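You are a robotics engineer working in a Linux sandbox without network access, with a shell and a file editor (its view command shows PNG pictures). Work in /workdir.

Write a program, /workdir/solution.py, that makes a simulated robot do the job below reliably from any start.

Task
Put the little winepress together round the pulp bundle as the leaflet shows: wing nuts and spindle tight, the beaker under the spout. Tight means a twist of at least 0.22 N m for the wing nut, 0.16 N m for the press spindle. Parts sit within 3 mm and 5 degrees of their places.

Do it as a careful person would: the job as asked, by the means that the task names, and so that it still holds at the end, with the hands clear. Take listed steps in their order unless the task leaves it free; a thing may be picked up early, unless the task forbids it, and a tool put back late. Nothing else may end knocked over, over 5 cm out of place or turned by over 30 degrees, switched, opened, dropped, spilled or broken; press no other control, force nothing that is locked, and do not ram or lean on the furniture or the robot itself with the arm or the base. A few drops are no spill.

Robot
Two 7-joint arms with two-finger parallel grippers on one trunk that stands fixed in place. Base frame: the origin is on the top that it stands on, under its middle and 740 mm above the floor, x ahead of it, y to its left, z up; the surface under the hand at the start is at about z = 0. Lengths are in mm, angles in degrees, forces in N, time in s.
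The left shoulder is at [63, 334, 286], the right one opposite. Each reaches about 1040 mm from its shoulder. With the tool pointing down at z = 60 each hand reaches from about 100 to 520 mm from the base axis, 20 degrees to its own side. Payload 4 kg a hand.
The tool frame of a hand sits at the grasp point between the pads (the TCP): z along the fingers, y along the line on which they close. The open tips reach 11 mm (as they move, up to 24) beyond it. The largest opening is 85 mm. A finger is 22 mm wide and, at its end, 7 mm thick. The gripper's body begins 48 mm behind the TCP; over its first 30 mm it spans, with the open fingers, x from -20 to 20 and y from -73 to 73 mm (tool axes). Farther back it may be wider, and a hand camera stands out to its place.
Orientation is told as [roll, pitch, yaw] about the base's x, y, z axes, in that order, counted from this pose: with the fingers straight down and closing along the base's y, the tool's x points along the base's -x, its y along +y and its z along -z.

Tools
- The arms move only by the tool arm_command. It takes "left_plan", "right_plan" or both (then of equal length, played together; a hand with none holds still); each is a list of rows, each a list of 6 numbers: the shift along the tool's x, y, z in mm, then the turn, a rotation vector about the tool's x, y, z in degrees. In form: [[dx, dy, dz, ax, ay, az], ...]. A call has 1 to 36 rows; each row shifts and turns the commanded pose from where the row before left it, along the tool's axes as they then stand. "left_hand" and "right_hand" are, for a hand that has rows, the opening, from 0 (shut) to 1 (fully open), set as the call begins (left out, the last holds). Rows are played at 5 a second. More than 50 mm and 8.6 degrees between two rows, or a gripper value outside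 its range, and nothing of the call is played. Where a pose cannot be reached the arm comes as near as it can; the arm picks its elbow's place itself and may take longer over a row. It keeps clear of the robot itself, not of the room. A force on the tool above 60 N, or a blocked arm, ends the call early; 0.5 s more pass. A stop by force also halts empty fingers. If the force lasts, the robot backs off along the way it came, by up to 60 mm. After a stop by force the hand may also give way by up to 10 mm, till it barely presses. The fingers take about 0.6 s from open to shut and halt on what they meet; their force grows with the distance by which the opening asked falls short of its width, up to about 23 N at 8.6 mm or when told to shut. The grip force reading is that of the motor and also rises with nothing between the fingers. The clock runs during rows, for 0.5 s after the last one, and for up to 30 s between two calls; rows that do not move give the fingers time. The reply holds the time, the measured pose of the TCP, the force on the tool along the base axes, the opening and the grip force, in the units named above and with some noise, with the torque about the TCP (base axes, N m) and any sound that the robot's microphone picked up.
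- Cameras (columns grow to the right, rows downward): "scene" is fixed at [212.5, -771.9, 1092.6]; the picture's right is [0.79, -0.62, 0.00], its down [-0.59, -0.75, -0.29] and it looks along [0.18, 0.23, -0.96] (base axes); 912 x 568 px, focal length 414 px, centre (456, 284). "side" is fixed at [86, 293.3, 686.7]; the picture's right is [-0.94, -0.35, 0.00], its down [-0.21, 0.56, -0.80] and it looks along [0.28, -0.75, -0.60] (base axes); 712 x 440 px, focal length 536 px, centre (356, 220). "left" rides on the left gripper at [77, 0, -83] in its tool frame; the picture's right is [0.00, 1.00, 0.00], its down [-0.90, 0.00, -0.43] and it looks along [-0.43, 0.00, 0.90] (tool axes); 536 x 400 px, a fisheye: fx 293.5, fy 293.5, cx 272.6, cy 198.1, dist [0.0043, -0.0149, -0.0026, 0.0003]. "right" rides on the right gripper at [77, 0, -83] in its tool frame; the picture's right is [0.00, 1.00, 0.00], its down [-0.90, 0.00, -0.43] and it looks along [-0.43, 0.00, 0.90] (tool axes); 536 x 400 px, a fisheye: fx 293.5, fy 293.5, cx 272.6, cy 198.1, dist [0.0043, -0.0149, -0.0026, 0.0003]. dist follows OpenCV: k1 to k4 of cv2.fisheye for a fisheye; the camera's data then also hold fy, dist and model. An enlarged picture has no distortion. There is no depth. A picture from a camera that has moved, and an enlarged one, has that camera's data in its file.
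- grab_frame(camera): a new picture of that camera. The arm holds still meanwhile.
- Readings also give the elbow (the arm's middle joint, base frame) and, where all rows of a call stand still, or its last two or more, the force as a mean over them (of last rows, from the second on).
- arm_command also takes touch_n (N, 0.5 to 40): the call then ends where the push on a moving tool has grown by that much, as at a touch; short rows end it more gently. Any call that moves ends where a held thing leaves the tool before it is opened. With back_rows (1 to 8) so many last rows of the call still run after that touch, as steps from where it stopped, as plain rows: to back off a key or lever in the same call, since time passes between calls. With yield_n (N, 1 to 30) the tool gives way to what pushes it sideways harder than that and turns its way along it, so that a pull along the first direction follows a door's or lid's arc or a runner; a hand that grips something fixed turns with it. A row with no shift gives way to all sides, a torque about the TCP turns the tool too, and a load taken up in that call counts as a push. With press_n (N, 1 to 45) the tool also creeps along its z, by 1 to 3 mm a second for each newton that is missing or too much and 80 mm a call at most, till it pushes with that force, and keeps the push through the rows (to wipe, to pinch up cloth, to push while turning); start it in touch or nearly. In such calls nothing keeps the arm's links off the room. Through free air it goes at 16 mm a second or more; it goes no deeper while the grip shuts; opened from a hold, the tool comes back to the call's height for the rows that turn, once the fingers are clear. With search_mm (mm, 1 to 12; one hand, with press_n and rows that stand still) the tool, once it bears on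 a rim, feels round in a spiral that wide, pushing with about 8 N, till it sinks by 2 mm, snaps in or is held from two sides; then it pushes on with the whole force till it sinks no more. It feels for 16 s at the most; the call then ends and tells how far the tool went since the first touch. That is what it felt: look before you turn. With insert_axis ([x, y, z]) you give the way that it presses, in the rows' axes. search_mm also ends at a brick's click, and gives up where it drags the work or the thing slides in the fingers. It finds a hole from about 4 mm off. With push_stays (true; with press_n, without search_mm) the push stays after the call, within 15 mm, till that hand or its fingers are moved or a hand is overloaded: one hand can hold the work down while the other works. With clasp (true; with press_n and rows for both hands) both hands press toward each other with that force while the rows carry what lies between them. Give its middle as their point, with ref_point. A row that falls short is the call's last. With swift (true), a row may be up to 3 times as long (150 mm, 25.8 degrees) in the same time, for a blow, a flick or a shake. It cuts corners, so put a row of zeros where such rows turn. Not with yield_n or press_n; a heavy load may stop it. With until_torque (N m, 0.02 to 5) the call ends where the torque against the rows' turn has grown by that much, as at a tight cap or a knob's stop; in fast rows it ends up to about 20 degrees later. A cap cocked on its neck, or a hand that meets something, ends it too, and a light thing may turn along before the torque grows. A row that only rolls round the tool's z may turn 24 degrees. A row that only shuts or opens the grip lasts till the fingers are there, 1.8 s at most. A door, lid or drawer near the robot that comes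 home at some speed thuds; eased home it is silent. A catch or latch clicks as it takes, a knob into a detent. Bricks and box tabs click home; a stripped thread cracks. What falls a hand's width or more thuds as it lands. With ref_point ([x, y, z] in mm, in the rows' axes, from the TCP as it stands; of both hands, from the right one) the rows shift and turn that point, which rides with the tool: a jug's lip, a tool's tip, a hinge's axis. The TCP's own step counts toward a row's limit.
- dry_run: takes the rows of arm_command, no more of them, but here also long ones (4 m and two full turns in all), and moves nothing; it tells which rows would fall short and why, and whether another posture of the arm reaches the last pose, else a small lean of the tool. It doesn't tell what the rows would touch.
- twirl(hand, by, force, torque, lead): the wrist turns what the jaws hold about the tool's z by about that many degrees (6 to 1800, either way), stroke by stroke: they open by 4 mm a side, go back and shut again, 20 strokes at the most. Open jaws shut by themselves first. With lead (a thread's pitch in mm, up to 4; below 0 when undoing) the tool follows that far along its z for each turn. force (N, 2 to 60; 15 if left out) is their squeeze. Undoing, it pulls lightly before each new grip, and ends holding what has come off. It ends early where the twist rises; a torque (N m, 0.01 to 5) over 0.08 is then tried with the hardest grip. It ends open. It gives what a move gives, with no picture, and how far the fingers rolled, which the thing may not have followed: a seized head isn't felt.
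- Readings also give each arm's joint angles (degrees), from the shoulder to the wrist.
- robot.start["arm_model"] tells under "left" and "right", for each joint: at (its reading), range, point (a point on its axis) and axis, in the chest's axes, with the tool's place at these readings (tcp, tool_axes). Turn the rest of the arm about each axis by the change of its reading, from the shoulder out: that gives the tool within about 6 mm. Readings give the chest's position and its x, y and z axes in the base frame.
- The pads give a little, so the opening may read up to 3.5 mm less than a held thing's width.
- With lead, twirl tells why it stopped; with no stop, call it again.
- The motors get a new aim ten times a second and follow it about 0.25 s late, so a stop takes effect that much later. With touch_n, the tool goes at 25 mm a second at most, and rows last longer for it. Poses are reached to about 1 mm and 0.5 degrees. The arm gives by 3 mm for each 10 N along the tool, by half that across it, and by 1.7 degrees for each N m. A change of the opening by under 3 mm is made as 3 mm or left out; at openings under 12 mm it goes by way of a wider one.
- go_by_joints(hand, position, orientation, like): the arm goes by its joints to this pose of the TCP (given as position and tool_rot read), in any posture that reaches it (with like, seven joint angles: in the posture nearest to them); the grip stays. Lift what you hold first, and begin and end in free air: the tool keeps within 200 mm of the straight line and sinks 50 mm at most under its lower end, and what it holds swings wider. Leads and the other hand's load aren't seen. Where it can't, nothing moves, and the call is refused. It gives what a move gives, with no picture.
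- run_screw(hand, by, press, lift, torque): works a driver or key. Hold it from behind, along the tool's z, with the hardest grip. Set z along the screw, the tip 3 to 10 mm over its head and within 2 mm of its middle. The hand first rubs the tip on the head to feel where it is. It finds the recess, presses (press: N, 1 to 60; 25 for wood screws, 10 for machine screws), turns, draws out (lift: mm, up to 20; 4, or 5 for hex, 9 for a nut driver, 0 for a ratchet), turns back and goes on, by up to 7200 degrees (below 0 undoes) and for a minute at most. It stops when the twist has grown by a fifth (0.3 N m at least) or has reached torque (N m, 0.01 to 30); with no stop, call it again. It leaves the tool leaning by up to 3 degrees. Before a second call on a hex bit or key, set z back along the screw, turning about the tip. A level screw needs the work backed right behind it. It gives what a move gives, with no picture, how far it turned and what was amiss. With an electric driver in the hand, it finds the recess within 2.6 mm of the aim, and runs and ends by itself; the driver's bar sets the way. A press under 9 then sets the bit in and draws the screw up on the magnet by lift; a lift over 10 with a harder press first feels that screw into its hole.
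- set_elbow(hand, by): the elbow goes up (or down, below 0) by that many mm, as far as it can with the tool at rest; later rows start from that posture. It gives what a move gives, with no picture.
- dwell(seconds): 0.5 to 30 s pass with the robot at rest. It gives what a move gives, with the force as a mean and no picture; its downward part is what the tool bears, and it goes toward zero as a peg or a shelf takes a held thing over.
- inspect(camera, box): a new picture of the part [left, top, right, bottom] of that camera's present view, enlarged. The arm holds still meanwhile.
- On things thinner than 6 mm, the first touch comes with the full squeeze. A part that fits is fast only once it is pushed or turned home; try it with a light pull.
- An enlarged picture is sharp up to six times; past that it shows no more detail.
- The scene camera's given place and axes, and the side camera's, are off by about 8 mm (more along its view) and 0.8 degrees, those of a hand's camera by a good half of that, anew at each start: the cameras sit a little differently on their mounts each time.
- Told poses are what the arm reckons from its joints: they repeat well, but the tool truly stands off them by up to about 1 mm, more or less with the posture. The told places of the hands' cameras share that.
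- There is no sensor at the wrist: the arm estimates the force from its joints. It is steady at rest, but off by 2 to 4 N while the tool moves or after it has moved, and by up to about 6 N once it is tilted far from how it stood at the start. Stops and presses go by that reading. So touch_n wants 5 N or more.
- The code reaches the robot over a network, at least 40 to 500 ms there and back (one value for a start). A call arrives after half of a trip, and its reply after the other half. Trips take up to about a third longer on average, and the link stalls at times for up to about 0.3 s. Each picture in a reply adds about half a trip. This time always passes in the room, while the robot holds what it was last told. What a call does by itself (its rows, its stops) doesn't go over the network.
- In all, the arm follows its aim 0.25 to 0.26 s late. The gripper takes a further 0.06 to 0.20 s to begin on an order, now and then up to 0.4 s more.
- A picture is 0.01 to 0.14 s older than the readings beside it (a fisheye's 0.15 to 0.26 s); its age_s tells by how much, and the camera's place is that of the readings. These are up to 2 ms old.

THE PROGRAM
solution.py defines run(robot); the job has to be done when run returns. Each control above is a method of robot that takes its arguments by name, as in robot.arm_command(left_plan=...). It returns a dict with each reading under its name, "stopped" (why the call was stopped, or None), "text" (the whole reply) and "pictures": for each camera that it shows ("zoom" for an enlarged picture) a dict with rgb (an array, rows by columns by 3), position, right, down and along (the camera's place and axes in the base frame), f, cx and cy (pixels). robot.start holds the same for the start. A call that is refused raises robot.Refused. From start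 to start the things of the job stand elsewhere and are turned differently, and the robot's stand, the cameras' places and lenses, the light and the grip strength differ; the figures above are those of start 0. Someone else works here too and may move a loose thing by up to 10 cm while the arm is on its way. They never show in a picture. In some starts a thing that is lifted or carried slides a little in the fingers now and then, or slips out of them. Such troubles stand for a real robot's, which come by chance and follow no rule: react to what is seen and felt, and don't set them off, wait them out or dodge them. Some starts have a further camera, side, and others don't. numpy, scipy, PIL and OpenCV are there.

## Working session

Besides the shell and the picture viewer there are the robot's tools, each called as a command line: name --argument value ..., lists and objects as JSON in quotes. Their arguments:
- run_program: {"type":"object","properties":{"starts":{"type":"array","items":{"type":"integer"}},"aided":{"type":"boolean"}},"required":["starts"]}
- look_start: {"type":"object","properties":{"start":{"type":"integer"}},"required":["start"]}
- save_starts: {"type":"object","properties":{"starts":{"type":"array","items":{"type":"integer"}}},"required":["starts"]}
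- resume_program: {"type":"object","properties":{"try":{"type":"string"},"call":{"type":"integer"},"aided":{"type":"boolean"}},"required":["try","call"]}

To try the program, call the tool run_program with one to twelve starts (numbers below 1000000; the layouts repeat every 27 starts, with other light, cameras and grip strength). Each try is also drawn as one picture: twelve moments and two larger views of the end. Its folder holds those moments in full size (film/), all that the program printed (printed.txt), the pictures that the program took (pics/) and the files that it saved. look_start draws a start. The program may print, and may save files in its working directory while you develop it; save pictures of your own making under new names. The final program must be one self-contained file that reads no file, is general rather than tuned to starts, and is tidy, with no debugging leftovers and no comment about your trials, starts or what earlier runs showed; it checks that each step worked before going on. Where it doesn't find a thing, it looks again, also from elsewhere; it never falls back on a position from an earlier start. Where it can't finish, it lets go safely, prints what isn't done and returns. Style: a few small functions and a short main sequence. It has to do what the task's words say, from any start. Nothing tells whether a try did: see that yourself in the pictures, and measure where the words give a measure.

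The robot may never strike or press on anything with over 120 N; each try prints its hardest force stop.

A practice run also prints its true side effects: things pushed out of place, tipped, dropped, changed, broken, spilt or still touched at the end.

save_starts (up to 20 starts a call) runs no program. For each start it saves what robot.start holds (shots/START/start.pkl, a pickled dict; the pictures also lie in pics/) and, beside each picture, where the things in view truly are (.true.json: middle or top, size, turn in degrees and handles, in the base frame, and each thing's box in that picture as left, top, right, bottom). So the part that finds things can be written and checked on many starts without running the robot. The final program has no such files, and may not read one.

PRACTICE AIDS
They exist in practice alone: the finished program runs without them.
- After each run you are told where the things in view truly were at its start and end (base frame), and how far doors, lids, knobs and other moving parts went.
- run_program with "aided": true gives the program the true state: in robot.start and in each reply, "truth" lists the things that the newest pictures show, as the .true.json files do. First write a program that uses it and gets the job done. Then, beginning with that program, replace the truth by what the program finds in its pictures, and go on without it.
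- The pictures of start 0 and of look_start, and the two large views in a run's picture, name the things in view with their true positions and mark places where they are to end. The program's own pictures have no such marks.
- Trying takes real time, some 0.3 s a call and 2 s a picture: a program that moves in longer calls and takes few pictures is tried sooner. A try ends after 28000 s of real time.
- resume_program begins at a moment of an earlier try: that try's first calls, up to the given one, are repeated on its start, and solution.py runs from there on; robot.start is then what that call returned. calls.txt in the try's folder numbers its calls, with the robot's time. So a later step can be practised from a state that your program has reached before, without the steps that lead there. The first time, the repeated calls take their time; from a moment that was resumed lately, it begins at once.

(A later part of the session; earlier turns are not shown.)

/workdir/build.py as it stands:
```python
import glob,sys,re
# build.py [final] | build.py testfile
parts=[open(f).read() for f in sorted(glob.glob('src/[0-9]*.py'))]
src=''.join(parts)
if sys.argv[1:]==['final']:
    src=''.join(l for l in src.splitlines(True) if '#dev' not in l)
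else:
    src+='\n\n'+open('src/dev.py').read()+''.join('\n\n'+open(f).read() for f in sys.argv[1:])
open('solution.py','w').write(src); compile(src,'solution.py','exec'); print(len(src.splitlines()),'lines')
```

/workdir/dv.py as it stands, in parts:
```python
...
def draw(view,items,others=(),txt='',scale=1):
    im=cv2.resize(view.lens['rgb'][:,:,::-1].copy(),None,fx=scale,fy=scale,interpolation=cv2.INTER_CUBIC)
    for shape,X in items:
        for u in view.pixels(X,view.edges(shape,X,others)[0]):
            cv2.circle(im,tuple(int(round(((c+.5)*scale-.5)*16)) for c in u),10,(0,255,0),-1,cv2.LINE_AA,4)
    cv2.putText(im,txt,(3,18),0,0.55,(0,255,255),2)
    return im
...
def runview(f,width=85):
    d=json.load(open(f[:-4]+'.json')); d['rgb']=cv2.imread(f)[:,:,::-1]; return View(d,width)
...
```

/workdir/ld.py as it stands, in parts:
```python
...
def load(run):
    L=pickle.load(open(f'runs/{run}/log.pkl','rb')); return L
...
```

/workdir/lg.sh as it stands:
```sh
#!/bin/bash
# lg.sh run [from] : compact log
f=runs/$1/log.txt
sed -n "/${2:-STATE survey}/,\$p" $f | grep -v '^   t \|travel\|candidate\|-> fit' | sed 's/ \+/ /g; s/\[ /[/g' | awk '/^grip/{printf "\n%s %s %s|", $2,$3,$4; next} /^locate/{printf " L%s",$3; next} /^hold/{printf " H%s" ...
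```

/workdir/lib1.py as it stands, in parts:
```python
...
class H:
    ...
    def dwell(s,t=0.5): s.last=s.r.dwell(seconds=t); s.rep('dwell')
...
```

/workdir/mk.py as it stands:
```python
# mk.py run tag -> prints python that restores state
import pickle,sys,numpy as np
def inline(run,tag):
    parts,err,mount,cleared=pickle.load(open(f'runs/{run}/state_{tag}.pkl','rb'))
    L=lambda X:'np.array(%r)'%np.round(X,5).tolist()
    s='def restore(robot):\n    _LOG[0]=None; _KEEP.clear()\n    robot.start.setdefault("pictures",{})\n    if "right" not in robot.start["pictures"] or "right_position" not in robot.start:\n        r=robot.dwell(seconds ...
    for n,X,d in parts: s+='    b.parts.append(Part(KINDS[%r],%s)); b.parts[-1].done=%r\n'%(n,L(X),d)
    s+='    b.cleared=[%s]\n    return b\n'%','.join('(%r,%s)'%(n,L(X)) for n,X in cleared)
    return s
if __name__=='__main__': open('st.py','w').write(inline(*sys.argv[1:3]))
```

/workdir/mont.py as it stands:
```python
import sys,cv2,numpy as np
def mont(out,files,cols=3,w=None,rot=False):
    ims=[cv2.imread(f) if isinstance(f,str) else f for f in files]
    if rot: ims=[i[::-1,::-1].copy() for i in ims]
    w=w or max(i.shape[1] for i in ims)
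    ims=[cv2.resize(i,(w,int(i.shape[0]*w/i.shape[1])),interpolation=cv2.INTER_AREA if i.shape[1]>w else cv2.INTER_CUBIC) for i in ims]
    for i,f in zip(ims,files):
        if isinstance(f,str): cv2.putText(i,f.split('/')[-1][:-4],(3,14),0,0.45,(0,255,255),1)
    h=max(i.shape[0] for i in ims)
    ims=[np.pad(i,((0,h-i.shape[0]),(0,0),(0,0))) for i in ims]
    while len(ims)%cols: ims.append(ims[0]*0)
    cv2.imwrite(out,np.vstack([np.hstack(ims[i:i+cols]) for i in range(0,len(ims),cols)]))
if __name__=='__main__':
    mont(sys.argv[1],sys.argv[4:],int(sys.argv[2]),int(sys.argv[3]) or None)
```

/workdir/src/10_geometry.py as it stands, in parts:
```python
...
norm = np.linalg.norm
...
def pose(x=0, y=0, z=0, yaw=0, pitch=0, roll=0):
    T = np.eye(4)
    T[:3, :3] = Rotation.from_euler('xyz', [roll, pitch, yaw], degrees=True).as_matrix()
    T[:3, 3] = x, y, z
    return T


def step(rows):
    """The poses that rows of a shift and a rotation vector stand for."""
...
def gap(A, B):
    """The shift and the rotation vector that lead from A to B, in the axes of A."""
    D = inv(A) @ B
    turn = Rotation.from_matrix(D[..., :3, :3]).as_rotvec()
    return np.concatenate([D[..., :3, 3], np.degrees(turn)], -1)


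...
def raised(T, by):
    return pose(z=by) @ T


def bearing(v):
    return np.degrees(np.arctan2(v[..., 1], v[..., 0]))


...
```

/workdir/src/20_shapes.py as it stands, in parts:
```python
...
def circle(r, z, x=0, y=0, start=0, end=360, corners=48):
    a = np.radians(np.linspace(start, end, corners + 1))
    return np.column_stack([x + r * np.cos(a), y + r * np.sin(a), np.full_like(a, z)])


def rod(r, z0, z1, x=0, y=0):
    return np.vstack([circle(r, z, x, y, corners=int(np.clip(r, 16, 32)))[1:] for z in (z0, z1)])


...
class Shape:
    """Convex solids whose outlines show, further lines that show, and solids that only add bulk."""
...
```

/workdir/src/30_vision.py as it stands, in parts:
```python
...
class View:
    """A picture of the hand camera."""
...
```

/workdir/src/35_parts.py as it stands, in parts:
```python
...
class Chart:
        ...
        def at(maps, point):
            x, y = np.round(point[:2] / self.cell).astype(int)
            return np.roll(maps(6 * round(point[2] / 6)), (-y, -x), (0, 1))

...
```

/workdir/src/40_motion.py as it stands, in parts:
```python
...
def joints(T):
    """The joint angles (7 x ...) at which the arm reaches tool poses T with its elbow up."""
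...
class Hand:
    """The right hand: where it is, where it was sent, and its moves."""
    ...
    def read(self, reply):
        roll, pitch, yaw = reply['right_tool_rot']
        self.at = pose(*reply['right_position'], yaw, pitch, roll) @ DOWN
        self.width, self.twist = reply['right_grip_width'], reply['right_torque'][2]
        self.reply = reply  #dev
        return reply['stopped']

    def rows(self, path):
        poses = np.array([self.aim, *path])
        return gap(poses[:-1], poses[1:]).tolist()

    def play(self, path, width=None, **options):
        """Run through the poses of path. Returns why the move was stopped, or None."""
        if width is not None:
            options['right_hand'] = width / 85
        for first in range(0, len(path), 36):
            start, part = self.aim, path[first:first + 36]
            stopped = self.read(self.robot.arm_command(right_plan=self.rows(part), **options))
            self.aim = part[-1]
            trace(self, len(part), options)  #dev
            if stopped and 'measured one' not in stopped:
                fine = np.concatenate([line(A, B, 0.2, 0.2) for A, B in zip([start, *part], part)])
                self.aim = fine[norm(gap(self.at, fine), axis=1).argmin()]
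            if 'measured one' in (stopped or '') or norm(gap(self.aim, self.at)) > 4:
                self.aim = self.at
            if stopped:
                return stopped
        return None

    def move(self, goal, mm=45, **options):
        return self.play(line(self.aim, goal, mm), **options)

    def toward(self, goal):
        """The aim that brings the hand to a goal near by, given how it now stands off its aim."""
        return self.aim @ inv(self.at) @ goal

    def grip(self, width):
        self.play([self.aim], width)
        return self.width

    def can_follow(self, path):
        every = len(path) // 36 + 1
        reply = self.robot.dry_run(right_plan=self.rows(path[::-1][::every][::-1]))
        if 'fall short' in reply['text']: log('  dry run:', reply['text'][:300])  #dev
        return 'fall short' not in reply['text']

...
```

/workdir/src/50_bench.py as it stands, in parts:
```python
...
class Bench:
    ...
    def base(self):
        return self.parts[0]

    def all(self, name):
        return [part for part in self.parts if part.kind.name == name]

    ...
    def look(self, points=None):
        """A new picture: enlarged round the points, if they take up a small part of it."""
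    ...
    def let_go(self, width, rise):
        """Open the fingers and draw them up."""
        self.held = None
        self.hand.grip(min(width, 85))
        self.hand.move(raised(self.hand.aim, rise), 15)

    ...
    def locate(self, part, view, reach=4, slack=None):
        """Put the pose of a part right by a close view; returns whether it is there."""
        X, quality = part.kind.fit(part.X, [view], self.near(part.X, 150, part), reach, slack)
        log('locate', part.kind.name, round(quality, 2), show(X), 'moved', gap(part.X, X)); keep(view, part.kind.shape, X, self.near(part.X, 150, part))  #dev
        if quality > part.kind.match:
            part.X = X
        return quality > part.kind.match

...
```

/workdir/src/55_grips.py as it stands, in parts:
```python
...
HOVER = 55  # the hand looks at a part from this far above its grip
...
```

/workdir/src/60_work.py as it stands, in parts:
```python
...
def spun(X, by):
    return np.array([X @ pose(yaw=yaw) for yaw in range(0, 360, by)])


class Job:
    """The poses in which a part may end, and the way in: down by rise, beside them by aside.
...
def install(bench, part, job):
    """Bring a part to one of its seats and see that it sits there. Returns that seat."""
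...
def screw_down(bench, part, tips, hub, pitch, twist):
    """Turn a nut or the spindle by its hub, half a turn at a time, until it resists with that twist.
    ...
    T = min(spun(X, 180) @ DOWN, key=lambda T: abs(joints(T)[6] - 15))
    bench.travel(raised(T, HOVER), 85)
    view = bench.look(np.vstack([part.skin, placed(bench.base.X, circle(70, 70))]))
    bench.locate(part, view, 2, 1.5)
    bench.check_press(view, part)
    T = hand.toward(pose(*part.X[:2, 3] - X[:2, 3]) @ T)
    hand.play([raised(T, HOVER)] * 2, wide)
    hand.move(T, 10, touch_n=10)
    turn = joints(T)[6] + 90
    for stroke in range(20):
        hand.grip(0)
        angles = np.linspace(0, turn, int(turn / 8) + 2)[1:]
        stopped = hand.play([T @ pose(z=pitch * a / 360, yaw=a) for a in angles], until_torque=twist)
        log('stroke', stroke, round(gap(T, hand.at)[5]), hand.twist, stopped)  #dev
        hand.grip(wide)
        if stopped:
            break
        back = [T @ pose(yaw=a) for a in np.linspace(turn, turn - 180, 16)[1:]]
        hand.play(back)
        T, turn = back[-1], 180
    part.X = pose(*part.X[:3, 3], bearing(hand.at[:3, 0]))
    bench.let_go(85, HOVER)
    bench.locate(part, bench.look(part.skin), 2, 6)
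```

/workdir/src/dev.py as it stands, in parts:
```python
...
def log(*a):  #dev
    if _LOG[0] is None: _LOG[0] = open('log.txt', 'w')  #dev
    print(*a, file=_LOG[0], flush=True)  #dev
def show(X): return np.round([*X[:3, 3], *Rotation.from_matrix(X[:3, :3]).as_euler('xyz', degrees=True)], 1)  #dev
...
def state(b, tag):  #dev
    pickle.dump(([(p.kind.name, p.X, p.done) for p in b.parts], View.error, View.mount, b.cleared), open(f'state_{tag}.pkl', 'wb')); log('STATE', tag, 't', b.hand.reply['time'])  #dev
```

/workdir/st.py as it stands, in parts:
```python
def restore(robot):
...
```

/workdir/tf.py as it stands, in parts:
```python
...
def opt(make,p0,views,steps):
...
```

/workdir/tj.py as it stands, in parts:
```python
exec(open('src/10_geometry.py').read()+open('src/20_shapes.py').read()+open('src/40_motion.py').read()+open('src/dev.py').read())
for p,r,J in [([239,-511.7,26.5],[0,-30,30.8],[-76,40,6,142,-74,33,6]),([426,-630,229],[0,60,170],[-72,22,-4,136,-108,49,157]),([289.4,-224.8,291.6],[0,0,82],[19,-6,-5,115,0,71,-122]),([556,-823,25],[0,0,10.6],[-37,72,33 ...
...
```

```bash
cd /workdir && sed -n '/STATE nut0/,$p' runs/020_start27/log.txt | cut -c1-230 | sed 's/ \+/ /g'; tail -8 runs/020_start28/log.txt | cut -c1-230 | sed 's/ \+/ /g'
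```

```text
STATE nut0 t 440.1
 travel [ 442.4 -634.8 272.2 0. -0. -177. ] cost 15 15 top 272.0
 t 444.3 15 {'right_hand': 1.0} [ 443.3 -635.8 272.2 0. 0.3 -176.5] err [ 0.9 1. -0. 0. 0.3 -0.5] F [-0.7, -1.1, 0.2] Tz 0.09 w 85.1 J [100, -49, 96, 80, 49, 92, 4] 
locate nut 0.46 [ 443.7 -633.7 198.5 0. -1.2 4.1] moved [ 1.4 1. -0.6 -1.7 -1.3 1.1]
 -> fit071
press 0.48 moved [-1.2 0.1 -0. -0. 0. -0.1]
 -> fit072
 t 446.1 2 {'right_hand': np.float64(0.7058823529411765)} [ 443.4 -633.7 272.3 0.3 -0.3 -177.1] err [ 0.9 1. -0.1 -0.3 0. -0.3] F [-0.2, -1.3, 0.8] Tz 0.1 w 60.4 J [101, -49, 96, 80, 48, 92, 4] 
 t 448.9 6 {'touch_n': 10} [ 443.1 -633.3 216.7 0.2 -0.3 -177.1] err [ 0.6 0.6 0.5 -0.2 0. -0.3] F [-1.3, -0.9, 0.0] Tz 0.1 w 60.4 J [100, -52, 99, 87, 52, 85, 0] 
 t 450.2 1 {'right_hand': 0.0} [ 442.9 -633.8 216.6 0.3 -0.3 -177.1] err [ 0.4 1.1 0.6 -0.3 0. -0.3] F [-1.1, -2.3, 0.2] Tz 0.08 w 18.8 J [100, -52, 99, 87, 52, 85, 0] 
 t 454.6 17 {'until_torque': 0.35} [ 440.9 -635.1 216.3 0.3 0.3 52. ] err [ 2.8 -0.2 0.4 -0.1 0.1 -0.1] F [-5.0, -4.1, 1.2] Tz 0.16 w 18.8 J [110, -36, 131, 87, 28, 71, -111] 
stroke 0 131 0.16 None
 t 456.2 1 {'right_hand': np.float64(0.7058823529411765)} [ 441.1 -634.9 216.2 0.2 0.2 51.9] err [ 2.5 -0.3 0.5 0. 0. -0. ] F [-0.8, -0.7, 1.3] Tz 0.13 w 60.4 J [110, -36, 131, 87, 28, 71, -111] 
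 t 459.7 15 [ 443.2 -633.7 217.6 0.1 -0. -127.8] err [-0.3 1.2 -0.4 -0.3 0.2 -0.3] F [-0.6, 0.2, 0.0] Tz 0.18 w 60.4 J [100, -59, 89, 87, 59, 92, 44] 
 t 461.1 1 {'right_hand': 0.0} [ 442.5 -632.7 217.6 -0.1 0. -127.7] err [ 0. -0. -0.4 -0.1 0.2 -0.4] F [-2.2, 1.5, 1.0] Tz 0.11 w 18.8 J [100, -59, 89, 87, 59, 92, 45] 
 t 466.2 23 {'until_torque': 0.35} [ 440.6 -635.4 216.7 0.2 0.4 51.9] err [ 3.2 -0.2 -0.1 0. 0.2 -0. ] F [-4.2, -5.5, 0.1] Tz 0.05 w 18.8 J [110, -36, 130, 87, 29, 71, -112] 
stroke 1 180 0.05 None
 t 467.8 1 {'right_hand': np.float64(0.7058823529411765)} [ 440.7 -635.1 216.6 0.2 0.3 51.8] err [ 2.9 -0.1 -0. 0. 0.1 0.1] F [-0.8, -1.4, 0.3] Tz 0.03 w 60.1 J [110, -36, 130, 87, 29, 71, -112] 
 t 471.5 15 [ 443. -633.5 217.5 -0.2 -0.3 -127.7] err [-0.3 0.9 -0.3 -0. -0.1 -0.4] F [-0.6, -0.5, 1.7] Tz 0.07 w 60.1 J [100, -59, 89, 87, 59, 93, 44] 
 t 472.9 1 {'right_hand': 0.0} [ 442.7 -633.3 217.7 -0.3 -0.3 -127.7] err [-0.3 0.5 -0.5 0.1 -0.1 -0.4] F [-2.6, 0.7, 1.6] Tz -0.03 w 18.8 J [100, -59, 89, 87, 59, 93, 44] 
 t 479.6 23 {'until_torque': 0.35} [ 441.2 -635.2 216.9 0.2 0.5 51.8] err [ 2.7 -0.5 -0.3 0. 0.3 0.1] F [-4.4, -3.6, -0.1] Tz 0.14 w 18.8 J [110, -36, 130, 87, 29, 71, -112] 
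stroke 2 -180 0.14 None
 t 481.2 1 {'right_hand': np.float64(0.7058823529411765)} [ 441.5 -634.8 216.6 0.2 0.4 51.8] err [ 2.2 -0.5 -0. 0. 0.2 0.1] F [-0.9, 0.3, -0.1] Tz 0.06 w 60.1 J [110, -36, 130, 87, 29, 71, -112] 
 t 484.8 15 [ 442.8 -633.3 218.7 0.2 -0. -127.6] err [-0.2 0.6 -1.5 -0.4 0.2 -0.5] F [0.6, -0.4, -0.2] Tz 0.08 w 60.1 J [100, -59, 89, 87, 59, 92, 44] 
 t 486.1 1 {'right_hand': 0.0} [ 442.4 -632.9 218.7 0. -0.1 -127.7] err [-0.2 0. -1.5 -0.2 0.1 -0.4] F [-0.6, 0.5, 1.1] Tz 0.15 w 18.8 J [100, -59, 89, 87, 59, 92, 44] 
 t 491.3 23 {'until_torque': 0.35} [ 440.9 -635.1 218.2 0.1 0.4 51.8] err [ 2.8 -0.2 -1.6 0.1 0.2 0.1] F [-3.3, -4.2, 1.2] Tz 0.06 w 18.8 J [109, -36, 130, 87, 29, 71, -112] 
stroke 3 -180 0.06 None
 t 492.9 1 {'right_hand': np.float64(0.7058823529411765)} [ 441. -634.9 218.1 0.1 0.4 51.6] err [ 2.6 -0.2 -1.5 0.1 0.2 0.3] F [0.0, -0.4, 1.4] Tz 0.04 w 60.4 J [109, -36, 130, 87, 29, 71, -112] 
 t 496.4 15 [ 443. -633.7 219.4 0.1 -0. -127.9] err [-0.4 1. -2.2 -0.3 0.2 -0.2] F [-0.5, -1.2, 0.4] Tz 0.02 w 60.4 J [100, -59, 89, 87, 59, 93, 44] 
 t 497.6 1 {'right_hand': 0.0} [ 442.7 -633. 219.3 -0.1 -0. -128. ] err [-0.1 0.3 -2.1 -0.1 0.2 -0.1] F [-2.1, 0.4, 1.4] Tz 0.01 w 18.8 J [100, -59, 89, 87, 59, 93, 44] 
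 t 504.4 23 {'until_torque': 0.35} [ 441. -635.1 218.6 0.1 0.5 51.8] err [ 2.8 -0.3 -2. 0.1 0.3 0.1] F [-4.2, -3.8, 0.2] Tz -0.1 w 18.8 J [109, -37, 128, 87, 30, 72, -113] 
stroke 4 -180 -0.1 None
 t 505.9 1 {'right_hand': np.float64(0.7058823529411765)} [ 441.2 -634.8 218.6 0.1 0.5 51.7] err [ 2.4 -0.3 -2. 0.1 0.3 0.2] F [-0.5, 0.1, 0.2] Tz -0.11 w 60.4 J [109, -37, 128, 87, 30, 71, -113] 
 t 509.5 15 [ 443.7 -633.4 219.9 0. -0.1 -128.1] err [ 0.2 1.4 -2.7 -0.2 0.1 -0. ] F [-0.9, -0.5, -0.2] Tz -0.06 w 60.4 J [100, -59, 88, 87, 60, 93, 44] 
 t 510.7 1 {'right_hand': 0.0} [ 443.1 -632.8 219.9 -0.2 -0.2 -128.1] err [ 0.3 0.5 -2.7 -0. -0. -0. ] F [-2.4, 0.5, 0.5] Tz -0.03 w 18.8 J [100, -59, 88, 87, 59, 94, 44] 
 t 517.4 23 {'until_torque': 0.35} [ 440.9 -635.3 219.4 0.1 0.4 51.7] err [ 3. -0.3 -2.8 0.1 0.2 0.2] F [-2.3, -3.7, 0.3] Tz 0.06 w 18.8 J [108, -37, 128, 87, 30, 72, -113] 
stroke 5 -180 0.06 None
 t 519.2 1 {'right_hand': np.float64(0.7058823529411765)} [ 441.1 -635.2 219.3 0.2 0.3 51.6] err [-0.2 -0.1 0.1 -0.1 -0.1 0.1] F [0.5, 0.0, 0.3] Tz 0.03 w 60.4 J [108, -37, 128, 86, 30, 72, -113] 
 t 761.0 23 {'until_torque': 0.35} [ 404.4 -642.2 220.1 -0.2 0.3 47.3] err [ 1.8 -0.3 -3.4 0.2 0.2 0.9] F [-2.4, -1.6, 0.6] Tz 0.16 w 18.8 J [-41, 25, 2, 90, 0, 64, -90] 
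stroke 6 -179 0.16 None
 t 762.6 1 {'right_hand': np.float64(0.7058823529411765)} [ 405.4 -640.8 220.2 0. 0.1 47.6] err [ 0.1 -0.1 -3.5 -0. -0. 0.6] F [0.6, -1.1, 0.3] Tz 0.14 w 60.4 J [-41, 26, 2, 90, -1, 64, -90] 
 t 766.6 15 [ 405.7 -641.3 220.7 0.2 -0.1 -132. ] err [-0.3 0.6 -3.3 -0.2 0. 0.2] F [-0.1, -1.2, 0.5] Tz 0.03 w 60.4 J [-69, 32, -42, 89, 23, 68, 70] 
 t 768.5 1 {'right_hand': 0.0} [ 405.4 -641.1 220.9 0.2 -0.1 -132.3] err [-0.3 0.3 -3.5 -0.2 0. 0.5] F [-1.5, 0.3, 1.1] Tz 0.06 w 18.8 J [-69, 32, -42, 89, 23, 68, 70] 
 t 774.2 23 {'until_torque': 0.35} [ 404.6 -642. 220.3 0. 0.1 47.1] err [ 1.5 -0.3 -3.6 -0. -0. 1.1] F [-2.2, -2.7, 0.6] Tz 0.11 w 18.8 J [-40, 26, 2, 90, -1, 64, -90] 
stroke 7 -179 0.11 None
 t 775.7 1 {'right_hand': np.float64(0.7058823529411765)} [ 405.4 -641.2 220.9 -0.1 0.1 47.5] err [-1.1 -0. -0.6 0.1 -0. -0.4] F [0.0, 0.0, 0.4] Tz 0.08 w 60.8 J [-40, 25, 2, 90, -1, 64, -90] 
```

```bash
cd /workdir && grep -n ' 657\.\| 66[0-9]\.' runs/020_start28/calls.txt | head -5; python3 mk.py 020_start28 nut0; cat > x3.py <<'E'
def run(robot):
    b=restore(robot); h=b.hand
    h.move(raised(h.aim,60))
    for row in ([0,0,0.04,0,0,0],[0,0,-0.14,0,0,0],[0,0,0.004,0,0,0.04],[0,0,0.04,0,0,1],[0,0,0.04,0,0,-1]):
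        a=h.at
        for k in range(2): h.read(robot.arm_command(right_plan=[row]*36))
        log(row,'expected',np.array(row)*72,'got',gap(a,h.at))
E
python3 build.py st.py x3.py
```

```text
303:303 657.2 s arm_command
304:304 657.6 s inspect
306:306 663.3 s arm_command
307:307 663.8 s inspect
308:308 666.3 s arm_command
1174 lines
```

resume_program --try "020_start28" --call 304

```text
start 28: the program ran to its end; ended at 744 s after 13 calls; force stops 0; side effects: none; picture: runs/021_start28/film.png
truly, at the start (base frame, mm): winepress base middle [377.0, -517.0, 101.0], turned -89.0 degrees; oak stave middle [228.0, -166.0, 52.0], turned -107.0 degrees; oak stave middle [213.0, -216.0, 52.0], turned -107.0 degrees; oak stave middle [198.0, -265.0, 52.0], turned -107.0 degrees; oak stave middle [274.0, -179.0, 52.0], turned -107.0 degrees; oak stave middle [259.0, -229.0, 52.0], turned -107.0 degrees; oak stave middle [244.0, -279.0, 52.0], turned -107.0 degrees; oak stave middle [320.0, -193.0, 52.0], turned -107.0 degrees; oak stave middle [305.0, -243.0, 52.0], turned -107.0 degrees; oak stave middle [290.0, -293.0, 52.0], turned -107.0 degrees; tied pulp bundle middle [345.0, -763.0, 34.0], turned -99.0 degrees; steel hoop middle [435.0, -245.0, 10.0], turned -90.0 degrees; wooden follower middle [80.0, -817.0, 22.0], turned -103.0 degrees; crossbeam middle [652.0, -713.0, 9.0], turned 141.0 degrees; juice beaker middle [133.0, -447.0, 19.0], turned -38.0 degrees; wing nut middle [192.0, -591.0, 10.0], turned -36.0 degrees
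truly, at the end (base frame, mm): winepress base middle [377.0, -517.0, 101.0], turned -89.0 degrees; oak stave middle [450.0, -555.0, 105.0], turned 51.0 degrees; oak stave middle [373.0, -466.0, 105.0], turned -149.0 degrees; oak stave middle [464.0, -516.0, 105.0], turned 91.0 degrees; oak stave middle [415.0, -575.0, 105.0], turned -169.0 degrees; oak stave middle [347.0, -497.0, 105.0], turned -109.0 degrees; oak stave middle [374.0, -569.0, 105.0], turned 151.0 degrees; oak stave middle [414.0, -458.0, 105.0], turned 171.0 degrees; oak stave middle [450.0, -478.0, 105.0], turned -49.0 degrees; oak stave middle [348.0, -538.0, 105.0], turned 111.0 degrees; tied pulp bundle middle [404.0, -518.0, 106.0], turned -71.0 degrees; steel hoop middle [405.0, -516.0, 146.0], turned -135.0 degrees; wooden follower middle [405.0, -517.0, 136.0], turned -34.0 degrees; crossbeam middle [404.0, -518.0, 181.0], turned 91.0 degrees; juice beaker middle [133.0, -447.0, 19.0], turned -38.0 degrees; wing nut middle [192.0, -591.0, 10.0], turned -36.0 degrees
```

```bash
cd /workdir && grep expected runs/021_start28/log.txt
```

```text
[0, 0, 0.04, 0, 0, 0] expected [0.  0.  2.9 0.  0.  0. ] got [-0.1  0.1  0.5 -0.1  0.1  0.1]
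[0, 0, -0.14, 0, 0, 0] expected [  0.    0.  -10.1   0.    0.    0. ] got [-0.1  0.2 -6.8  0.   0.  -0. ]
[0, 0, 0.004, 0, 0, 0.04] expected [0.  0.  0.3 0.  0.  2.9] got [ 0.6 -0.7 -0.5  0.2 -0.1  2.6]
[0, 0, 0.04, 0, 0, 1] expected [ 0.   0.   2.9  0.   0.  72. ] got [-0.   0.3 -0.2 -0.1  0.1 72.3]
[0, 0, 0.04, 0, 0, -1] expected [  0.    0.    2.9   0.    0.  -72. ] got [ -0.1   0.3   0.1   0.3   0.1 -72.2]
```

```bash
cd /workdir && python3 - <<'E'
p='src/40_motion.py'; s=open(p).read()
a=s.index('    def rows('); b=s.index('    def play(')
s=s[:a]+'''    def rows(self, path):
        """The rows that lead through the poses of path, rounded as the arm takes them, and where they end."""
        rows, T = [], self.aim
        for goal in path:
            row = gap(T, goal)
            rows.append(row[:3].round(1).tolist() + row[3:].round(2).tolist())
            T = T @ step(rows[-1])
        return rows, T

'''+s[b:]
s=s.replace('''            stopped = self.read(self.robot.arm_command(right_plan=self.rows(part), **options))
            self.aim = part[-1]
''','''            rows, end = self.rows(part)
            stopped = self.read(self.robot.arm_command(right_plan=rows, **options))
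            self.aim = end
''')
s=s.replace("self.rows(path[::-1][::every][::-1]))","self.rows(path[::-1][::every][::-1])[0])")
s=s.replace('''    def toward(''','''    def roll(self, angle, pace, sink=0, **options):
        """Turn clockwise about the tool's axis, by pace in each row, and sink along it."""
        shares = np.linspace(0, 1, int(abs(angle) / pace) + 2)[1:]
        return self.play([self.aim @ pose(z=sink * share, yaw=angle * share) for share in shares], **options)

    def toward(''')
open(p,'w').write(s)
p='src/60_work.py'; s=open(p).read()
a=s.index('    turn = joints(T)[6] + 90')
s=s[:a]+'''    turn = joints(T)[6] + 90
    for stroke in range(20):
        hand.grip(0)
        start = hand.aim
        stopped = hand.roll(turn, 8, pitch * turn / 360, until_torque=twist)
        log('stroke', stroke, round(gap(start, hand.at)[5]), hand.twist, stopped)  #dev
        if stopped:
            probe(bench, wide)  #dev
            break
        hand.grip(wide)
        hand.roll(-180, 12, -pitch * turn / 360)
        turn = 180
    part.X = pose(*part.X[:3, 3], bearing(hand.at[:3, 0]))
    bench.let_go(85, HOVER)
    bench.locate(part, bench.look(part.skin), 2, 6)
'''
open(p,'w').write(s)
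E
grep -n ' 440\.' runs/020_start27/calls.txt | head -5; python3 mk.py 020_start27 nut0; cat > x3.py <<'E'
def probe(b,wide):
    h=b.hand
    def tq():
        r=b.robot.dwell(seconds=0.6); return r['right_torque'][2]
    log('probe at stop',tq()); h.grip(wide); log('probe open',tq()); h.roll(-20,5); h.roll(10,2); t0=tq(); h.grip(0); a=h.at; log('probe regrip',t0,tq(),h.width)
    for k in range(14):
        h.roll(4,2); t=tq(); log('probe',round(gap(a,h.at)[5],1),t,h.width)
        if abs(t-t0)>0.5: break
def run(robot):
    b=restore(robot); h=b.hand
    p=[p for p in b.all('nut') if p.done][0]
    screw_down(b,p,193,18.5,1.25,0.35); state(b,'tight0')
    p=[p for p in b.all('nut') if not p.done][0]
    S=[pose(x,0,197.5) for x in (-125,125) if min(norm((b.base.X@pose(x)-q.X)[:2,3]) for q in b.all('nut'))>20][0]
    install(b,p,Job(spun(S,15),30)); state(b,'nut1'); screw_down(b,p,193,18.5,1.25,0.35); state(b,'tight1')
    p=b.all('spindle')[0]; install(b,p,Job(spun(pose(z=169),15),45)); state(b,'spindle')
    screw_down(b,p,200,20,4,0.3); state(b,'pressed')
    install(b,b.all('beaker')[0],Job(spun(pose(0,-116,4),15),70,28)); state(b,'beaker')
E
python3 build.py st.py x3.py
```

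```text
258:258 440.1 s arm_command
259:259 440.2 s inspect
260:260 440.7 s dry_run
1196 lines
```

resume_program --try "020_start27" --call 259

```text
start 27: the program ran to its end; ended at 1109 s after 292 calls; force stops 0; side effects: none; picture: runs/022_start27/film.png
truly, at the start (base frame, mm): winepress base middle [409.0, -510.0, 101.0], turned -87.0 degrees; oak stave middle [201.0, -160.0, 52.0], turned -98.0 degrees; oak stave middle [194.0, -212.0, 52.0], turned -98.0 degrees; oak stave middle [187.0, -264.0, 52.0], turned -98.0 degrees; oak stave middle [249.0, -167.0, 52.0], turned -98.0 degrees; oak stave middle [242.0, -218.0, 52.0], turned -98.0 degrees; oak stave middle [235.0, -270.0, 52.0], turned -98.0 degrees; oak stave middle [296.0, -173.0, 52.0], turned -98.0 degrees; oak stave middle [290.0, -225.0, 52.0], turned -98.0 degrees; oak stave middle [283.0, -276.0, 52.0], turned -98.0 degrees; tied pulp bundle middle [164.0, -692.0, 33.0], turned 40.0 degrees; steel hoop middle [440.0, -135.0, 10.0], turned -72.0 degrees; wooden follower middle [246.0, -850.0, 22.0], turned -82.0 degrees; crossbeam middle [555.0, -824.0, 9.0], turned -169.0 degrees; juice beaker middle [159.0, -390.0, 19.0], turned -33.0 degrees; wing nut middle [245.0, -508.0, 10.0], turned -59.0 degrees
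truly, at the end (base frame, mm): winepress base middle [410.0, -511.0, 101.0], turned -88.0 degrees; oak stave middle [380.0, -491.0, 105.0], turned -108.0 degrees; oak stave middle [405.0, -459.0, 105.0], turned -148.0 degrees; oak stave middle [450.0, -567.0, 105.0], turned -168.0 degrees; oak stave middle [484.0, -546.0, 105.0], turned -128.0 degrees; oak stave middle [409.0, -563.0, 105.0], turned 152.0 degrees; oak stave middle [382.0, -533.0, 105.0], turned -66.0 degrees; oak stave middle [445.0, -450.0, 105.0], turned 172.0 degrees; oak stave middle [481.0, -470.0, 105.0], turned -48.0 degrees; oak stave middle [496.0, -507.0, 105.0], turned 92.0 degrees; tied pulp bundle middle [437.0, -510.0, 106.0], turned 87.0 degrees; steel hoop middle [438.0, -509.0, 146.0], turned -132.0 degrees; wooden follower middle [438.0, -510.0, 136.0], turned -35.0 degrees; crossbeam middle [437.0, -509.0, 181.0], turned -87.0 degrees; juice beaker middle [319.0, -515.0, 23.0], turned -165.0 degrees; wing nut middle [442.0, -634.0, 201.0], turned -33.0 degrees
```

```bash
cd /workdir; ./lg.sh 022_start27 . | sed 's/stroke/s/g; s/None//g; s/probe/p/g' | cut -c1-1500
```

```text
 L0.46 P0.47 <s 0 132 0.13 > <s 1 -180 0.04 > <s 2 -180 0.15 > <s 3 -180 0.07 > <s 4 -180 0.05 > <s 5 -180 -0.01 > <s 6 -180 0.17 > <s 7 -180 0.15 > <s 8 -180 0.17 > <s 9 -180 0.08 > <s 10 180 0.07 > <s 11 -180 0.07 > <s 12 96 0.16 stopped in row 13 (right hand): the torque grew by the amount asked; the commanded pose is n> <p at stop 0.17> <p open 0.11> <p regrip 0.05 0.01 18.5> <p 3.9 -0.07 18.2> <p 7.5 0.08 17.5> <p 11.5 0.11 18.2> <p 15.1 0.16 18.5> <p 18.9 0.32 18.5> <p 23.1 0.45 18.5> <p 26.8 0.51 18.5> <p 30.6 0.6 18.8> L0.32 <STATE tight0 t 636.8>
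nut direct 3.29| L0.43
nut direct 2.66| H0.4 [0.4 -0.4 -0.5 -0. -1.3 0.1] P0.46 put 1.1 L0.41 P0.48 off [0.9 -0. 1.3] 0.9 <STATE nut1 t 659.7> L0.45 P0.41 <s 0 132 0.15 > <s 1 180 0.1 > <s 2 -180 0.14 > <s 3 -180 0.19 > <s 4 -180 0.11 > <s 5 -180 0.08 > <s 6 -180 0.2 > <s 7 -180 0.14 > <s 8 -179 0.09 > <s 9 -180 0.12 > <s 10 -180 0.03 > <s 11 -180 0.14 > <s 12 87 0.0 stopped in row 12 (right hand): the torque grew by the amount asked; the commanded pose is no> <p at stop 0.09> <p open 0.11> <p regrip 0.15 0.09 18.5> <p 4.1 0.12 18.2> <p 7.9 0.19 17.5> <p 11.7 0.23 17.5> <p 15.8 0.16 18.2> <p 19.4 0.26 18.2> <p 23.6 0.23 18.2> <p 27.3 0.25 18.5> <p 30.9 0.31 18.5> <p 34.9 0.37 18.5> <p 38.7 0.63 18.8> <p 42.4 0.7 18.8> L0.23 <STATE tight1 t 866.9>
spindle direct 3.18| L0.38
spindle direct 2.84| H0.36 [-0.3 0.3 -0.9 -0.1 -1. 0.4] P0.37 put 1.8 L0.48 P0.41 off [-2.1 -0.4 0.1] 2.2 <STATE spindle t 894.4> L0.32 P0.5 <s 0 44 0.09 > <s 1 180 0.09 > <s 2 180 0.11 > <s 3 180 0.13 > <s 4 180 0.16 > <s 5 179 0.16 > <s 6 179 0.0 > <s 7 180 0.01 > <s 8 180 0.07 > <s 9 180 0.02 > <s 10 -180 0.17 > <s 11 180 0.11 > <s 12 152 0.21 stopped in row 21 (right hand): the torque grew by the amount asked; the commanded pose is > <p at stop 0.22> <p open 0.06> <p regrip 0.07 0.09 21.4> <p 3.5 0.18 21.1> <p 7.3 0.21 21.4> <p 10.6 0.73 22.1> L0.19 <STATE pressed t 1081.8>
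beaker direct 2.22| L0.45
beaker direct 1.96| H0.39 [-3.3 -0.1 2.3 -0.4 1.2 -0.1] P0.45 put 0.3 L0.46 P0.35 off [-1.3 -0.9 0.8] 2.3 <STATE beaker t 1109.0>
```

View /workdir/runs/022_start27/film.png

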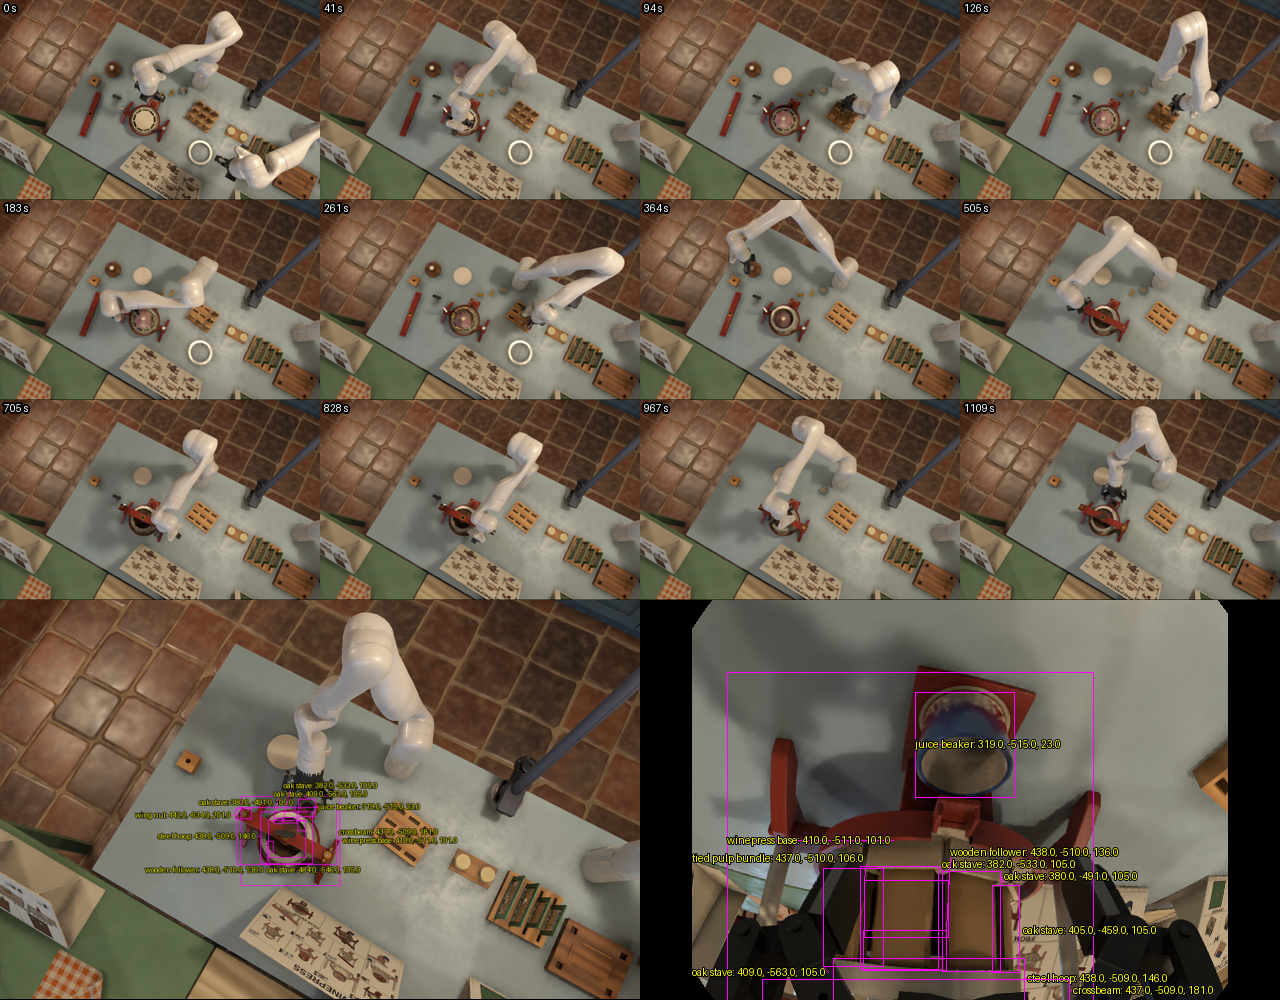

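```bash
cd /workdir; ls runs/022_start27/fit* | tr '\n' ' '; grep -n 'locate\|^hold\|-> fit' runs/022_start27/log.txt | sed 's/ \+/ /g' | cut -c1-130 | grep -A1 'locate\|hold' | grep -v '^--' | paste - - | cut -c1-170; grep -h 'stopped in row 13\|stopped in row 21' runs/022_start27/log.txt | cut -c1-420 | sed 's/ \+/ /g'; sed -n '/^stroke 11/,/^stroke 12/p' runs/022_start27/log.txt | tail -7 | cut -c1-200| sed 's/ \+/ /g'
```

```text
runs/022_start27/fit001.jpg runs/022_start27/fit002.jpg runs/022_start27/fit003.jpg runs/022_start27/fit004.jpg runs/022_start27/fit005.jpg runs/022_start27/fit006.jpg runs/022_start27/fit007.jpg runs/022_start27/fit008.jpg runs/022_start27/fit009.jpg runs/022_start27/fit010.jpg runs/022_start27/fit011.jpg runs/022_start27/fit012.jpg runs/022_start27/fit013.jpg runs/022_start27/fit014.jpg runs/022_start27/fit015.jpg runs/022_start27/fit016.jpg runs/022_start27/fit017.jpg runs/022_start27/fit018.jpg runs/022_start27/fit019.jpg runs/022_start27/fit020.jpg runs/022_start27/fit021.jpg runs/022_start27/fit022.jpg runs/022_start27/fit023.jpg runs/022_start27/fit024.jpg 3:locate nut 0.46 [ 443.5 -634.1 198.7 0.1 -1. 3.9] moved [ 1.1 0.7 -0.4 -1.6 -1.1 0.8]	4: -> fit001
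97:locate nut 0.32 [ 443.8 -635.4 192.6 -0.1 -0.3 -53.9] moved [ 1.3 -0.3 -6.1 -0. -0.3 10.4]	98: -> fit003
103:locate nut 0.43 [ 203.8 -439.3 9.6 90.3 -0.2 -1.9] moved [-0.8 3. -0.8 -2.6 1. -1. ]	104: -> fit004
112:hold nut 0.4 moved [ 0.4 -0.4 -0.5 -0. -1.3 0.1]	113: -> fit005
122:locate nut 0.41 [ 431.7 -385.3 198.9 0.9 0. 34.6] moved [-0. -1. 1.3 0.9 0.1 1.7]	123: -> fit007
130:locate nut 0.45 [ 432.4 -383.7 199.9 0.2 -0.3 32.2] moved [ 1.4 1. 0.9 -0.7 -0.4 -2.3]	131: -> fit009
230:locate nut 0.23 [ 431.9 -385.4 193.1 -2.8 2.2 -27.7] moved [ 0.6 -1.6 -6.8 -3. 1.9 8.9]	231: -> fit011
236:locate spindle 0.38 [ 448.8 -729.6 10.3 91.6 2.8 -82.6] moved [-4.8 -1.9 1. -2.4 1.5 -1.6]	237: -> fit012
245:hold spindle 0.36 moved [-0.3 0.3 -0.9 -0.1 -1. 0.4]	246: -> fit013
255:locate spindle 0.48 [ 436.9 -510. 169.2 2.1 0.6 108.4] moved [-0.1 3.8 0.2 2.2 0.6 -0.2]	256: -> fit015
263:locate spindle 0.32 [ 437.6 -511.3 169.8 1.7 1.6 109.6] moved [-1.5 -0.2 0.6 -0.5 1. 1.2]	264: -> fit017
347:locate spindle 0.19 [ 435.8 -508.9 163.4 -5.4 2. -86.6] moved [-2.5 -1.7 -6.4 -5.4 1.9 1.9]	348: -> fit019
353:locate beaker 0.45 [ 159.4 -389.3 0.2 1. 1. 0. ] moved [-1.7 0.9 0.5 0.8 0.8 -0. ]	354: -> fit020
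362:hold beaker 0.39 moved [-3.3 -0.1 2.3 -0.4 1.2 -0.1]	363: -> fit021
372:locate beaker 0.46 [ 321. -515.8 4.6 0.6 2.2 -132.4] moved [ 1.7 -0.7 0.8 0.6 2.1 -0. ]	373: -> fit023
 t 605.1 23 {'until_torque': 0.35} [ 442.6 -634.7 216.5 0.2 -0.1 136.2] err [ 0.8 -0.3 0.3 -0. -0. -84.4] F [-0.8, -2.1, 0.6] Tz 0.16 w 18.2 J [101, -49, 104, 87, 48, 82, -43] stopped in row 13 (right hand): the torque grew by the amount asked; the commanded pose is now the measured one
stroke 12 96 0.16 stopped in row 13 (right hand): the torque grew by the amount asked; the commanded pose is now the measured one
 t 1061.4 23 {'until_torque': 0.3} [ 436.7 -508.4 223.1 0.1 -0.5 92.4] err [ -2. 1.6 -1.1 0. -0.3 -27.9] F [1.3, -1.9, 0.8] Tz 0.21 w 21.4 J [-34, 20, -11, 98, 4, 62, -66] stopped in row 21 (right hand): the torque grew by the amount asked; the commanded pose is now the measured one
stroke 12 152 0.21 stopped in row 21 (right hand): the torque grew by the amount asked; the commanded pose is now the measured one
stroke 12 87 0.0 stopped in row 12 (right hand): the torque grew by the amount asked; the commanded pose is now the measured one
stroke 11 180 0.11 None
 t 1050.9 1 {'right_hand': np.float64(0.8070588235294117)} [ 437.1 -507.6 223. 0.2 -0.4 64.9] err [ 0.9 0.1 -0.7 -0. 0. -0.1] F [0.1, -1.6, -0.6] Tz 0.08 w 68.3 J [-32, 20, -8, 99, 3, 6
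 t 1054.6 16 [ 437.3 -510.9 224. -0.3 0.1 -115.5] err [-3.8 1.5 0.3 0.1 -0.3 0.3] F [-0.2, -1.4, 1.2] Tz 0.09 w 68.3 J [-60, 28, -50, 97, 23, 66, 68] 
 t 1056.0 1 {'right_hand': 0.0} [ 435.9 -510.3 223.9 -0.5 0.1 -115.4] err [-0.1 -1.5 0.1 0.2 -0. -0.1] F [-2.3, 0.3, 1.9] Tz 0.12 w 21.4 J [-60, 28, -50, 97, 23, 66, 68] 
 t 1061.4 23 {'until_torque': 0.3} [ 436.7 -508.4 223.1 0.1 -0.5 92.4] err [ -2. 1.6 -1.1 0. -0.3 -27.9] F [1.3, -1.9, 0.8] Tz 0.21 w 21.4 J [-34, 20, -11, 98, 4, 62, -66] stopped in
stroke 12 152 0.21 stopped in row 21 (right hand): the torque grew by the amount asked; the commanded pose is now the measured one
```

```bash
cd /workdir && grep -ci 'crack\|sound\|heard' runs/022_start27/log.txt; R=runs/022_start27; python3 mont.py my/m.png 5 360 $R/fit003.jpg $R/fit005.jpg $R/fit007.jpg $R/fit012.jpg $R/fit013.jpg $R/fit015.jpg $R/fit019.jpg $R/fit020.jpg $R/fit021.jpg $R/fit023.jpg
```

```text
0
```

View /workdir/my/m.png

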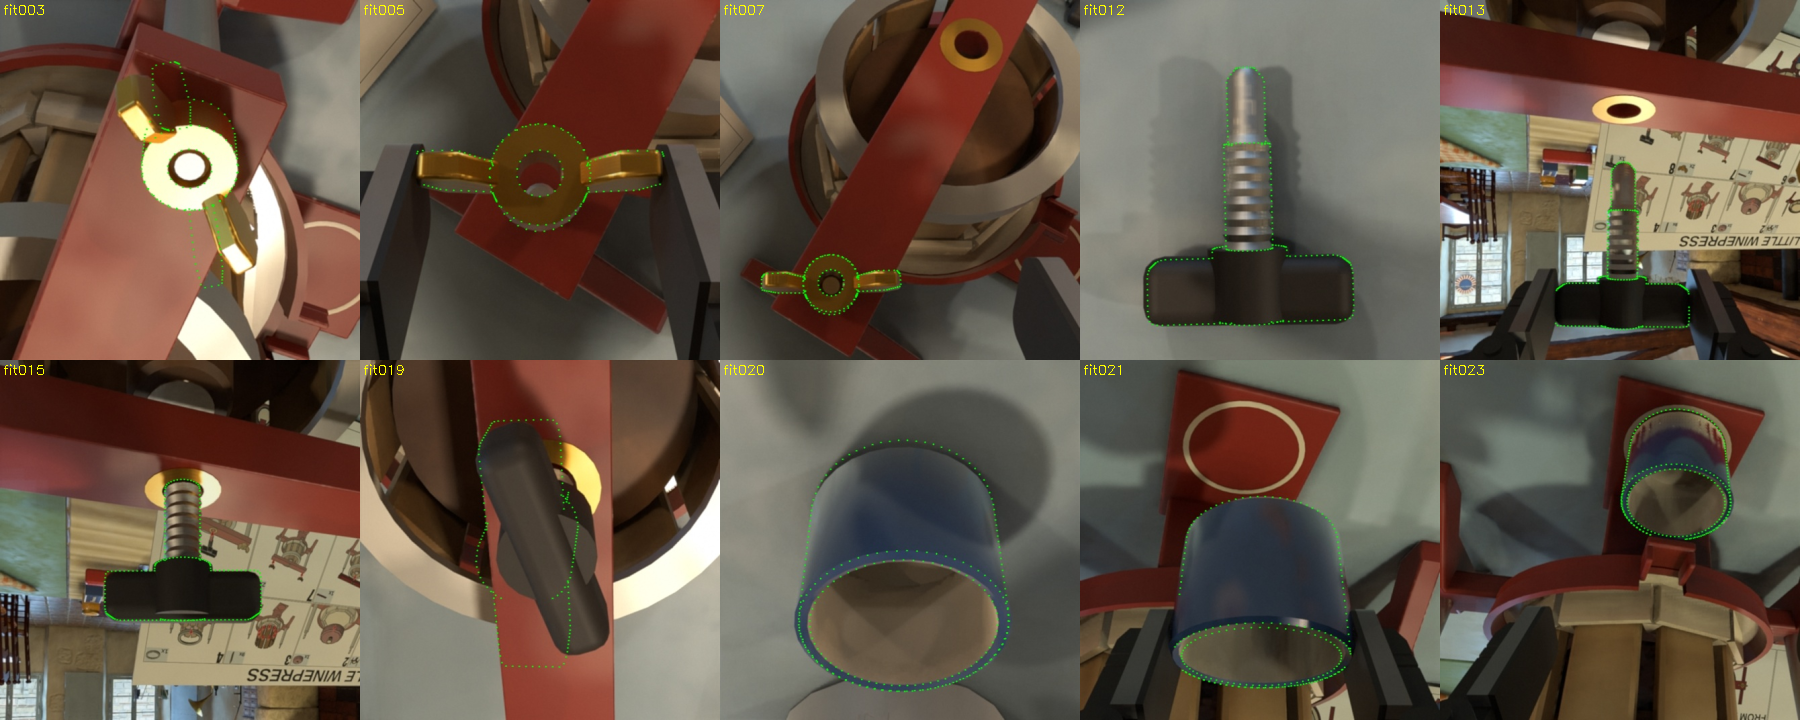

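```bash
cd /workdir
cat > tb.py <<'E'
exec(open('tf.py').read().split("if __name__")[0])
parts,View.error,View.mount,_=pickle.load(open('runs/022_start27/state_beaker.pkl','rb'))
fs=sorted(glob.glob('runs/022_start27/pics/*_zoom.png'))[-3:]; print(fs)
vs=[runview(fs[0],85),runview(fs[1],48),runview(fs[2],85)]
base=parts[0][1]; Xs=[pose(159.4,-389.3,0),None,base@pose(0,-116,4)]
def sh(p): return Shape([np.vstack([rod(p[0],0,.5),rod(p[1],p[2],p[2]+1),rod(p[3],36,37)])],[circle(p[4],38),circle(p[5],38)],spacing=2)
for i in (0,2):
    def mk(p): return sh(p),Xs[i]@pose(p[6],p[7])
    p=opt(mk,[22,23.5,3,24,23.5,21.5,0,0],[vs[i]],[.5,.5,1,.5,.5,.5,.7,.7]); print(show(mk(p)[1]))
    cv2.imwrite(f'my/b{i}.png',draw(vs[i],[mk(p)]))
E
python3 tb.py; python3 mont.py my/m.png 2 600 my/b0.png my/b2.png
```

```text
['runs/022_start27/pics/593_zoom.png', 'runs/022_start27/pics/600_zoom.png', 'runs/022_start27/pics/606_zoom.png']
4 0.299 [23.46, 23.33, 4.25, 22.92, 21.71, 21.71, 0.58, -0.35]
2 0.399 [23.62, 24.02, 3.29, 22.92, 21.83, 21.83, 0.5, -0.35]
1 0.515 [23.7, 24.08, 3.54, 22.99, 21.83, 21.83, 0.34, -0.28]
[ 159.7 -389.6    0.     0.     0.     0. ]
4 0.318 [23.5, 23.5, 4.0, 24.25, 23.12, 23.12, 0.52, -0.7]
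2 0.391 [23.17, 23.85, 3.08, 25.12, 22.25, 22.25, 0.52, -1.31]
1 0.499 [23.17, 24.0, 2.48, 25.28, 22.1, 22.1, 0.52, -1.31]
[ 320.5 -515.9    3.8    0.1    0.   -87.5]
```

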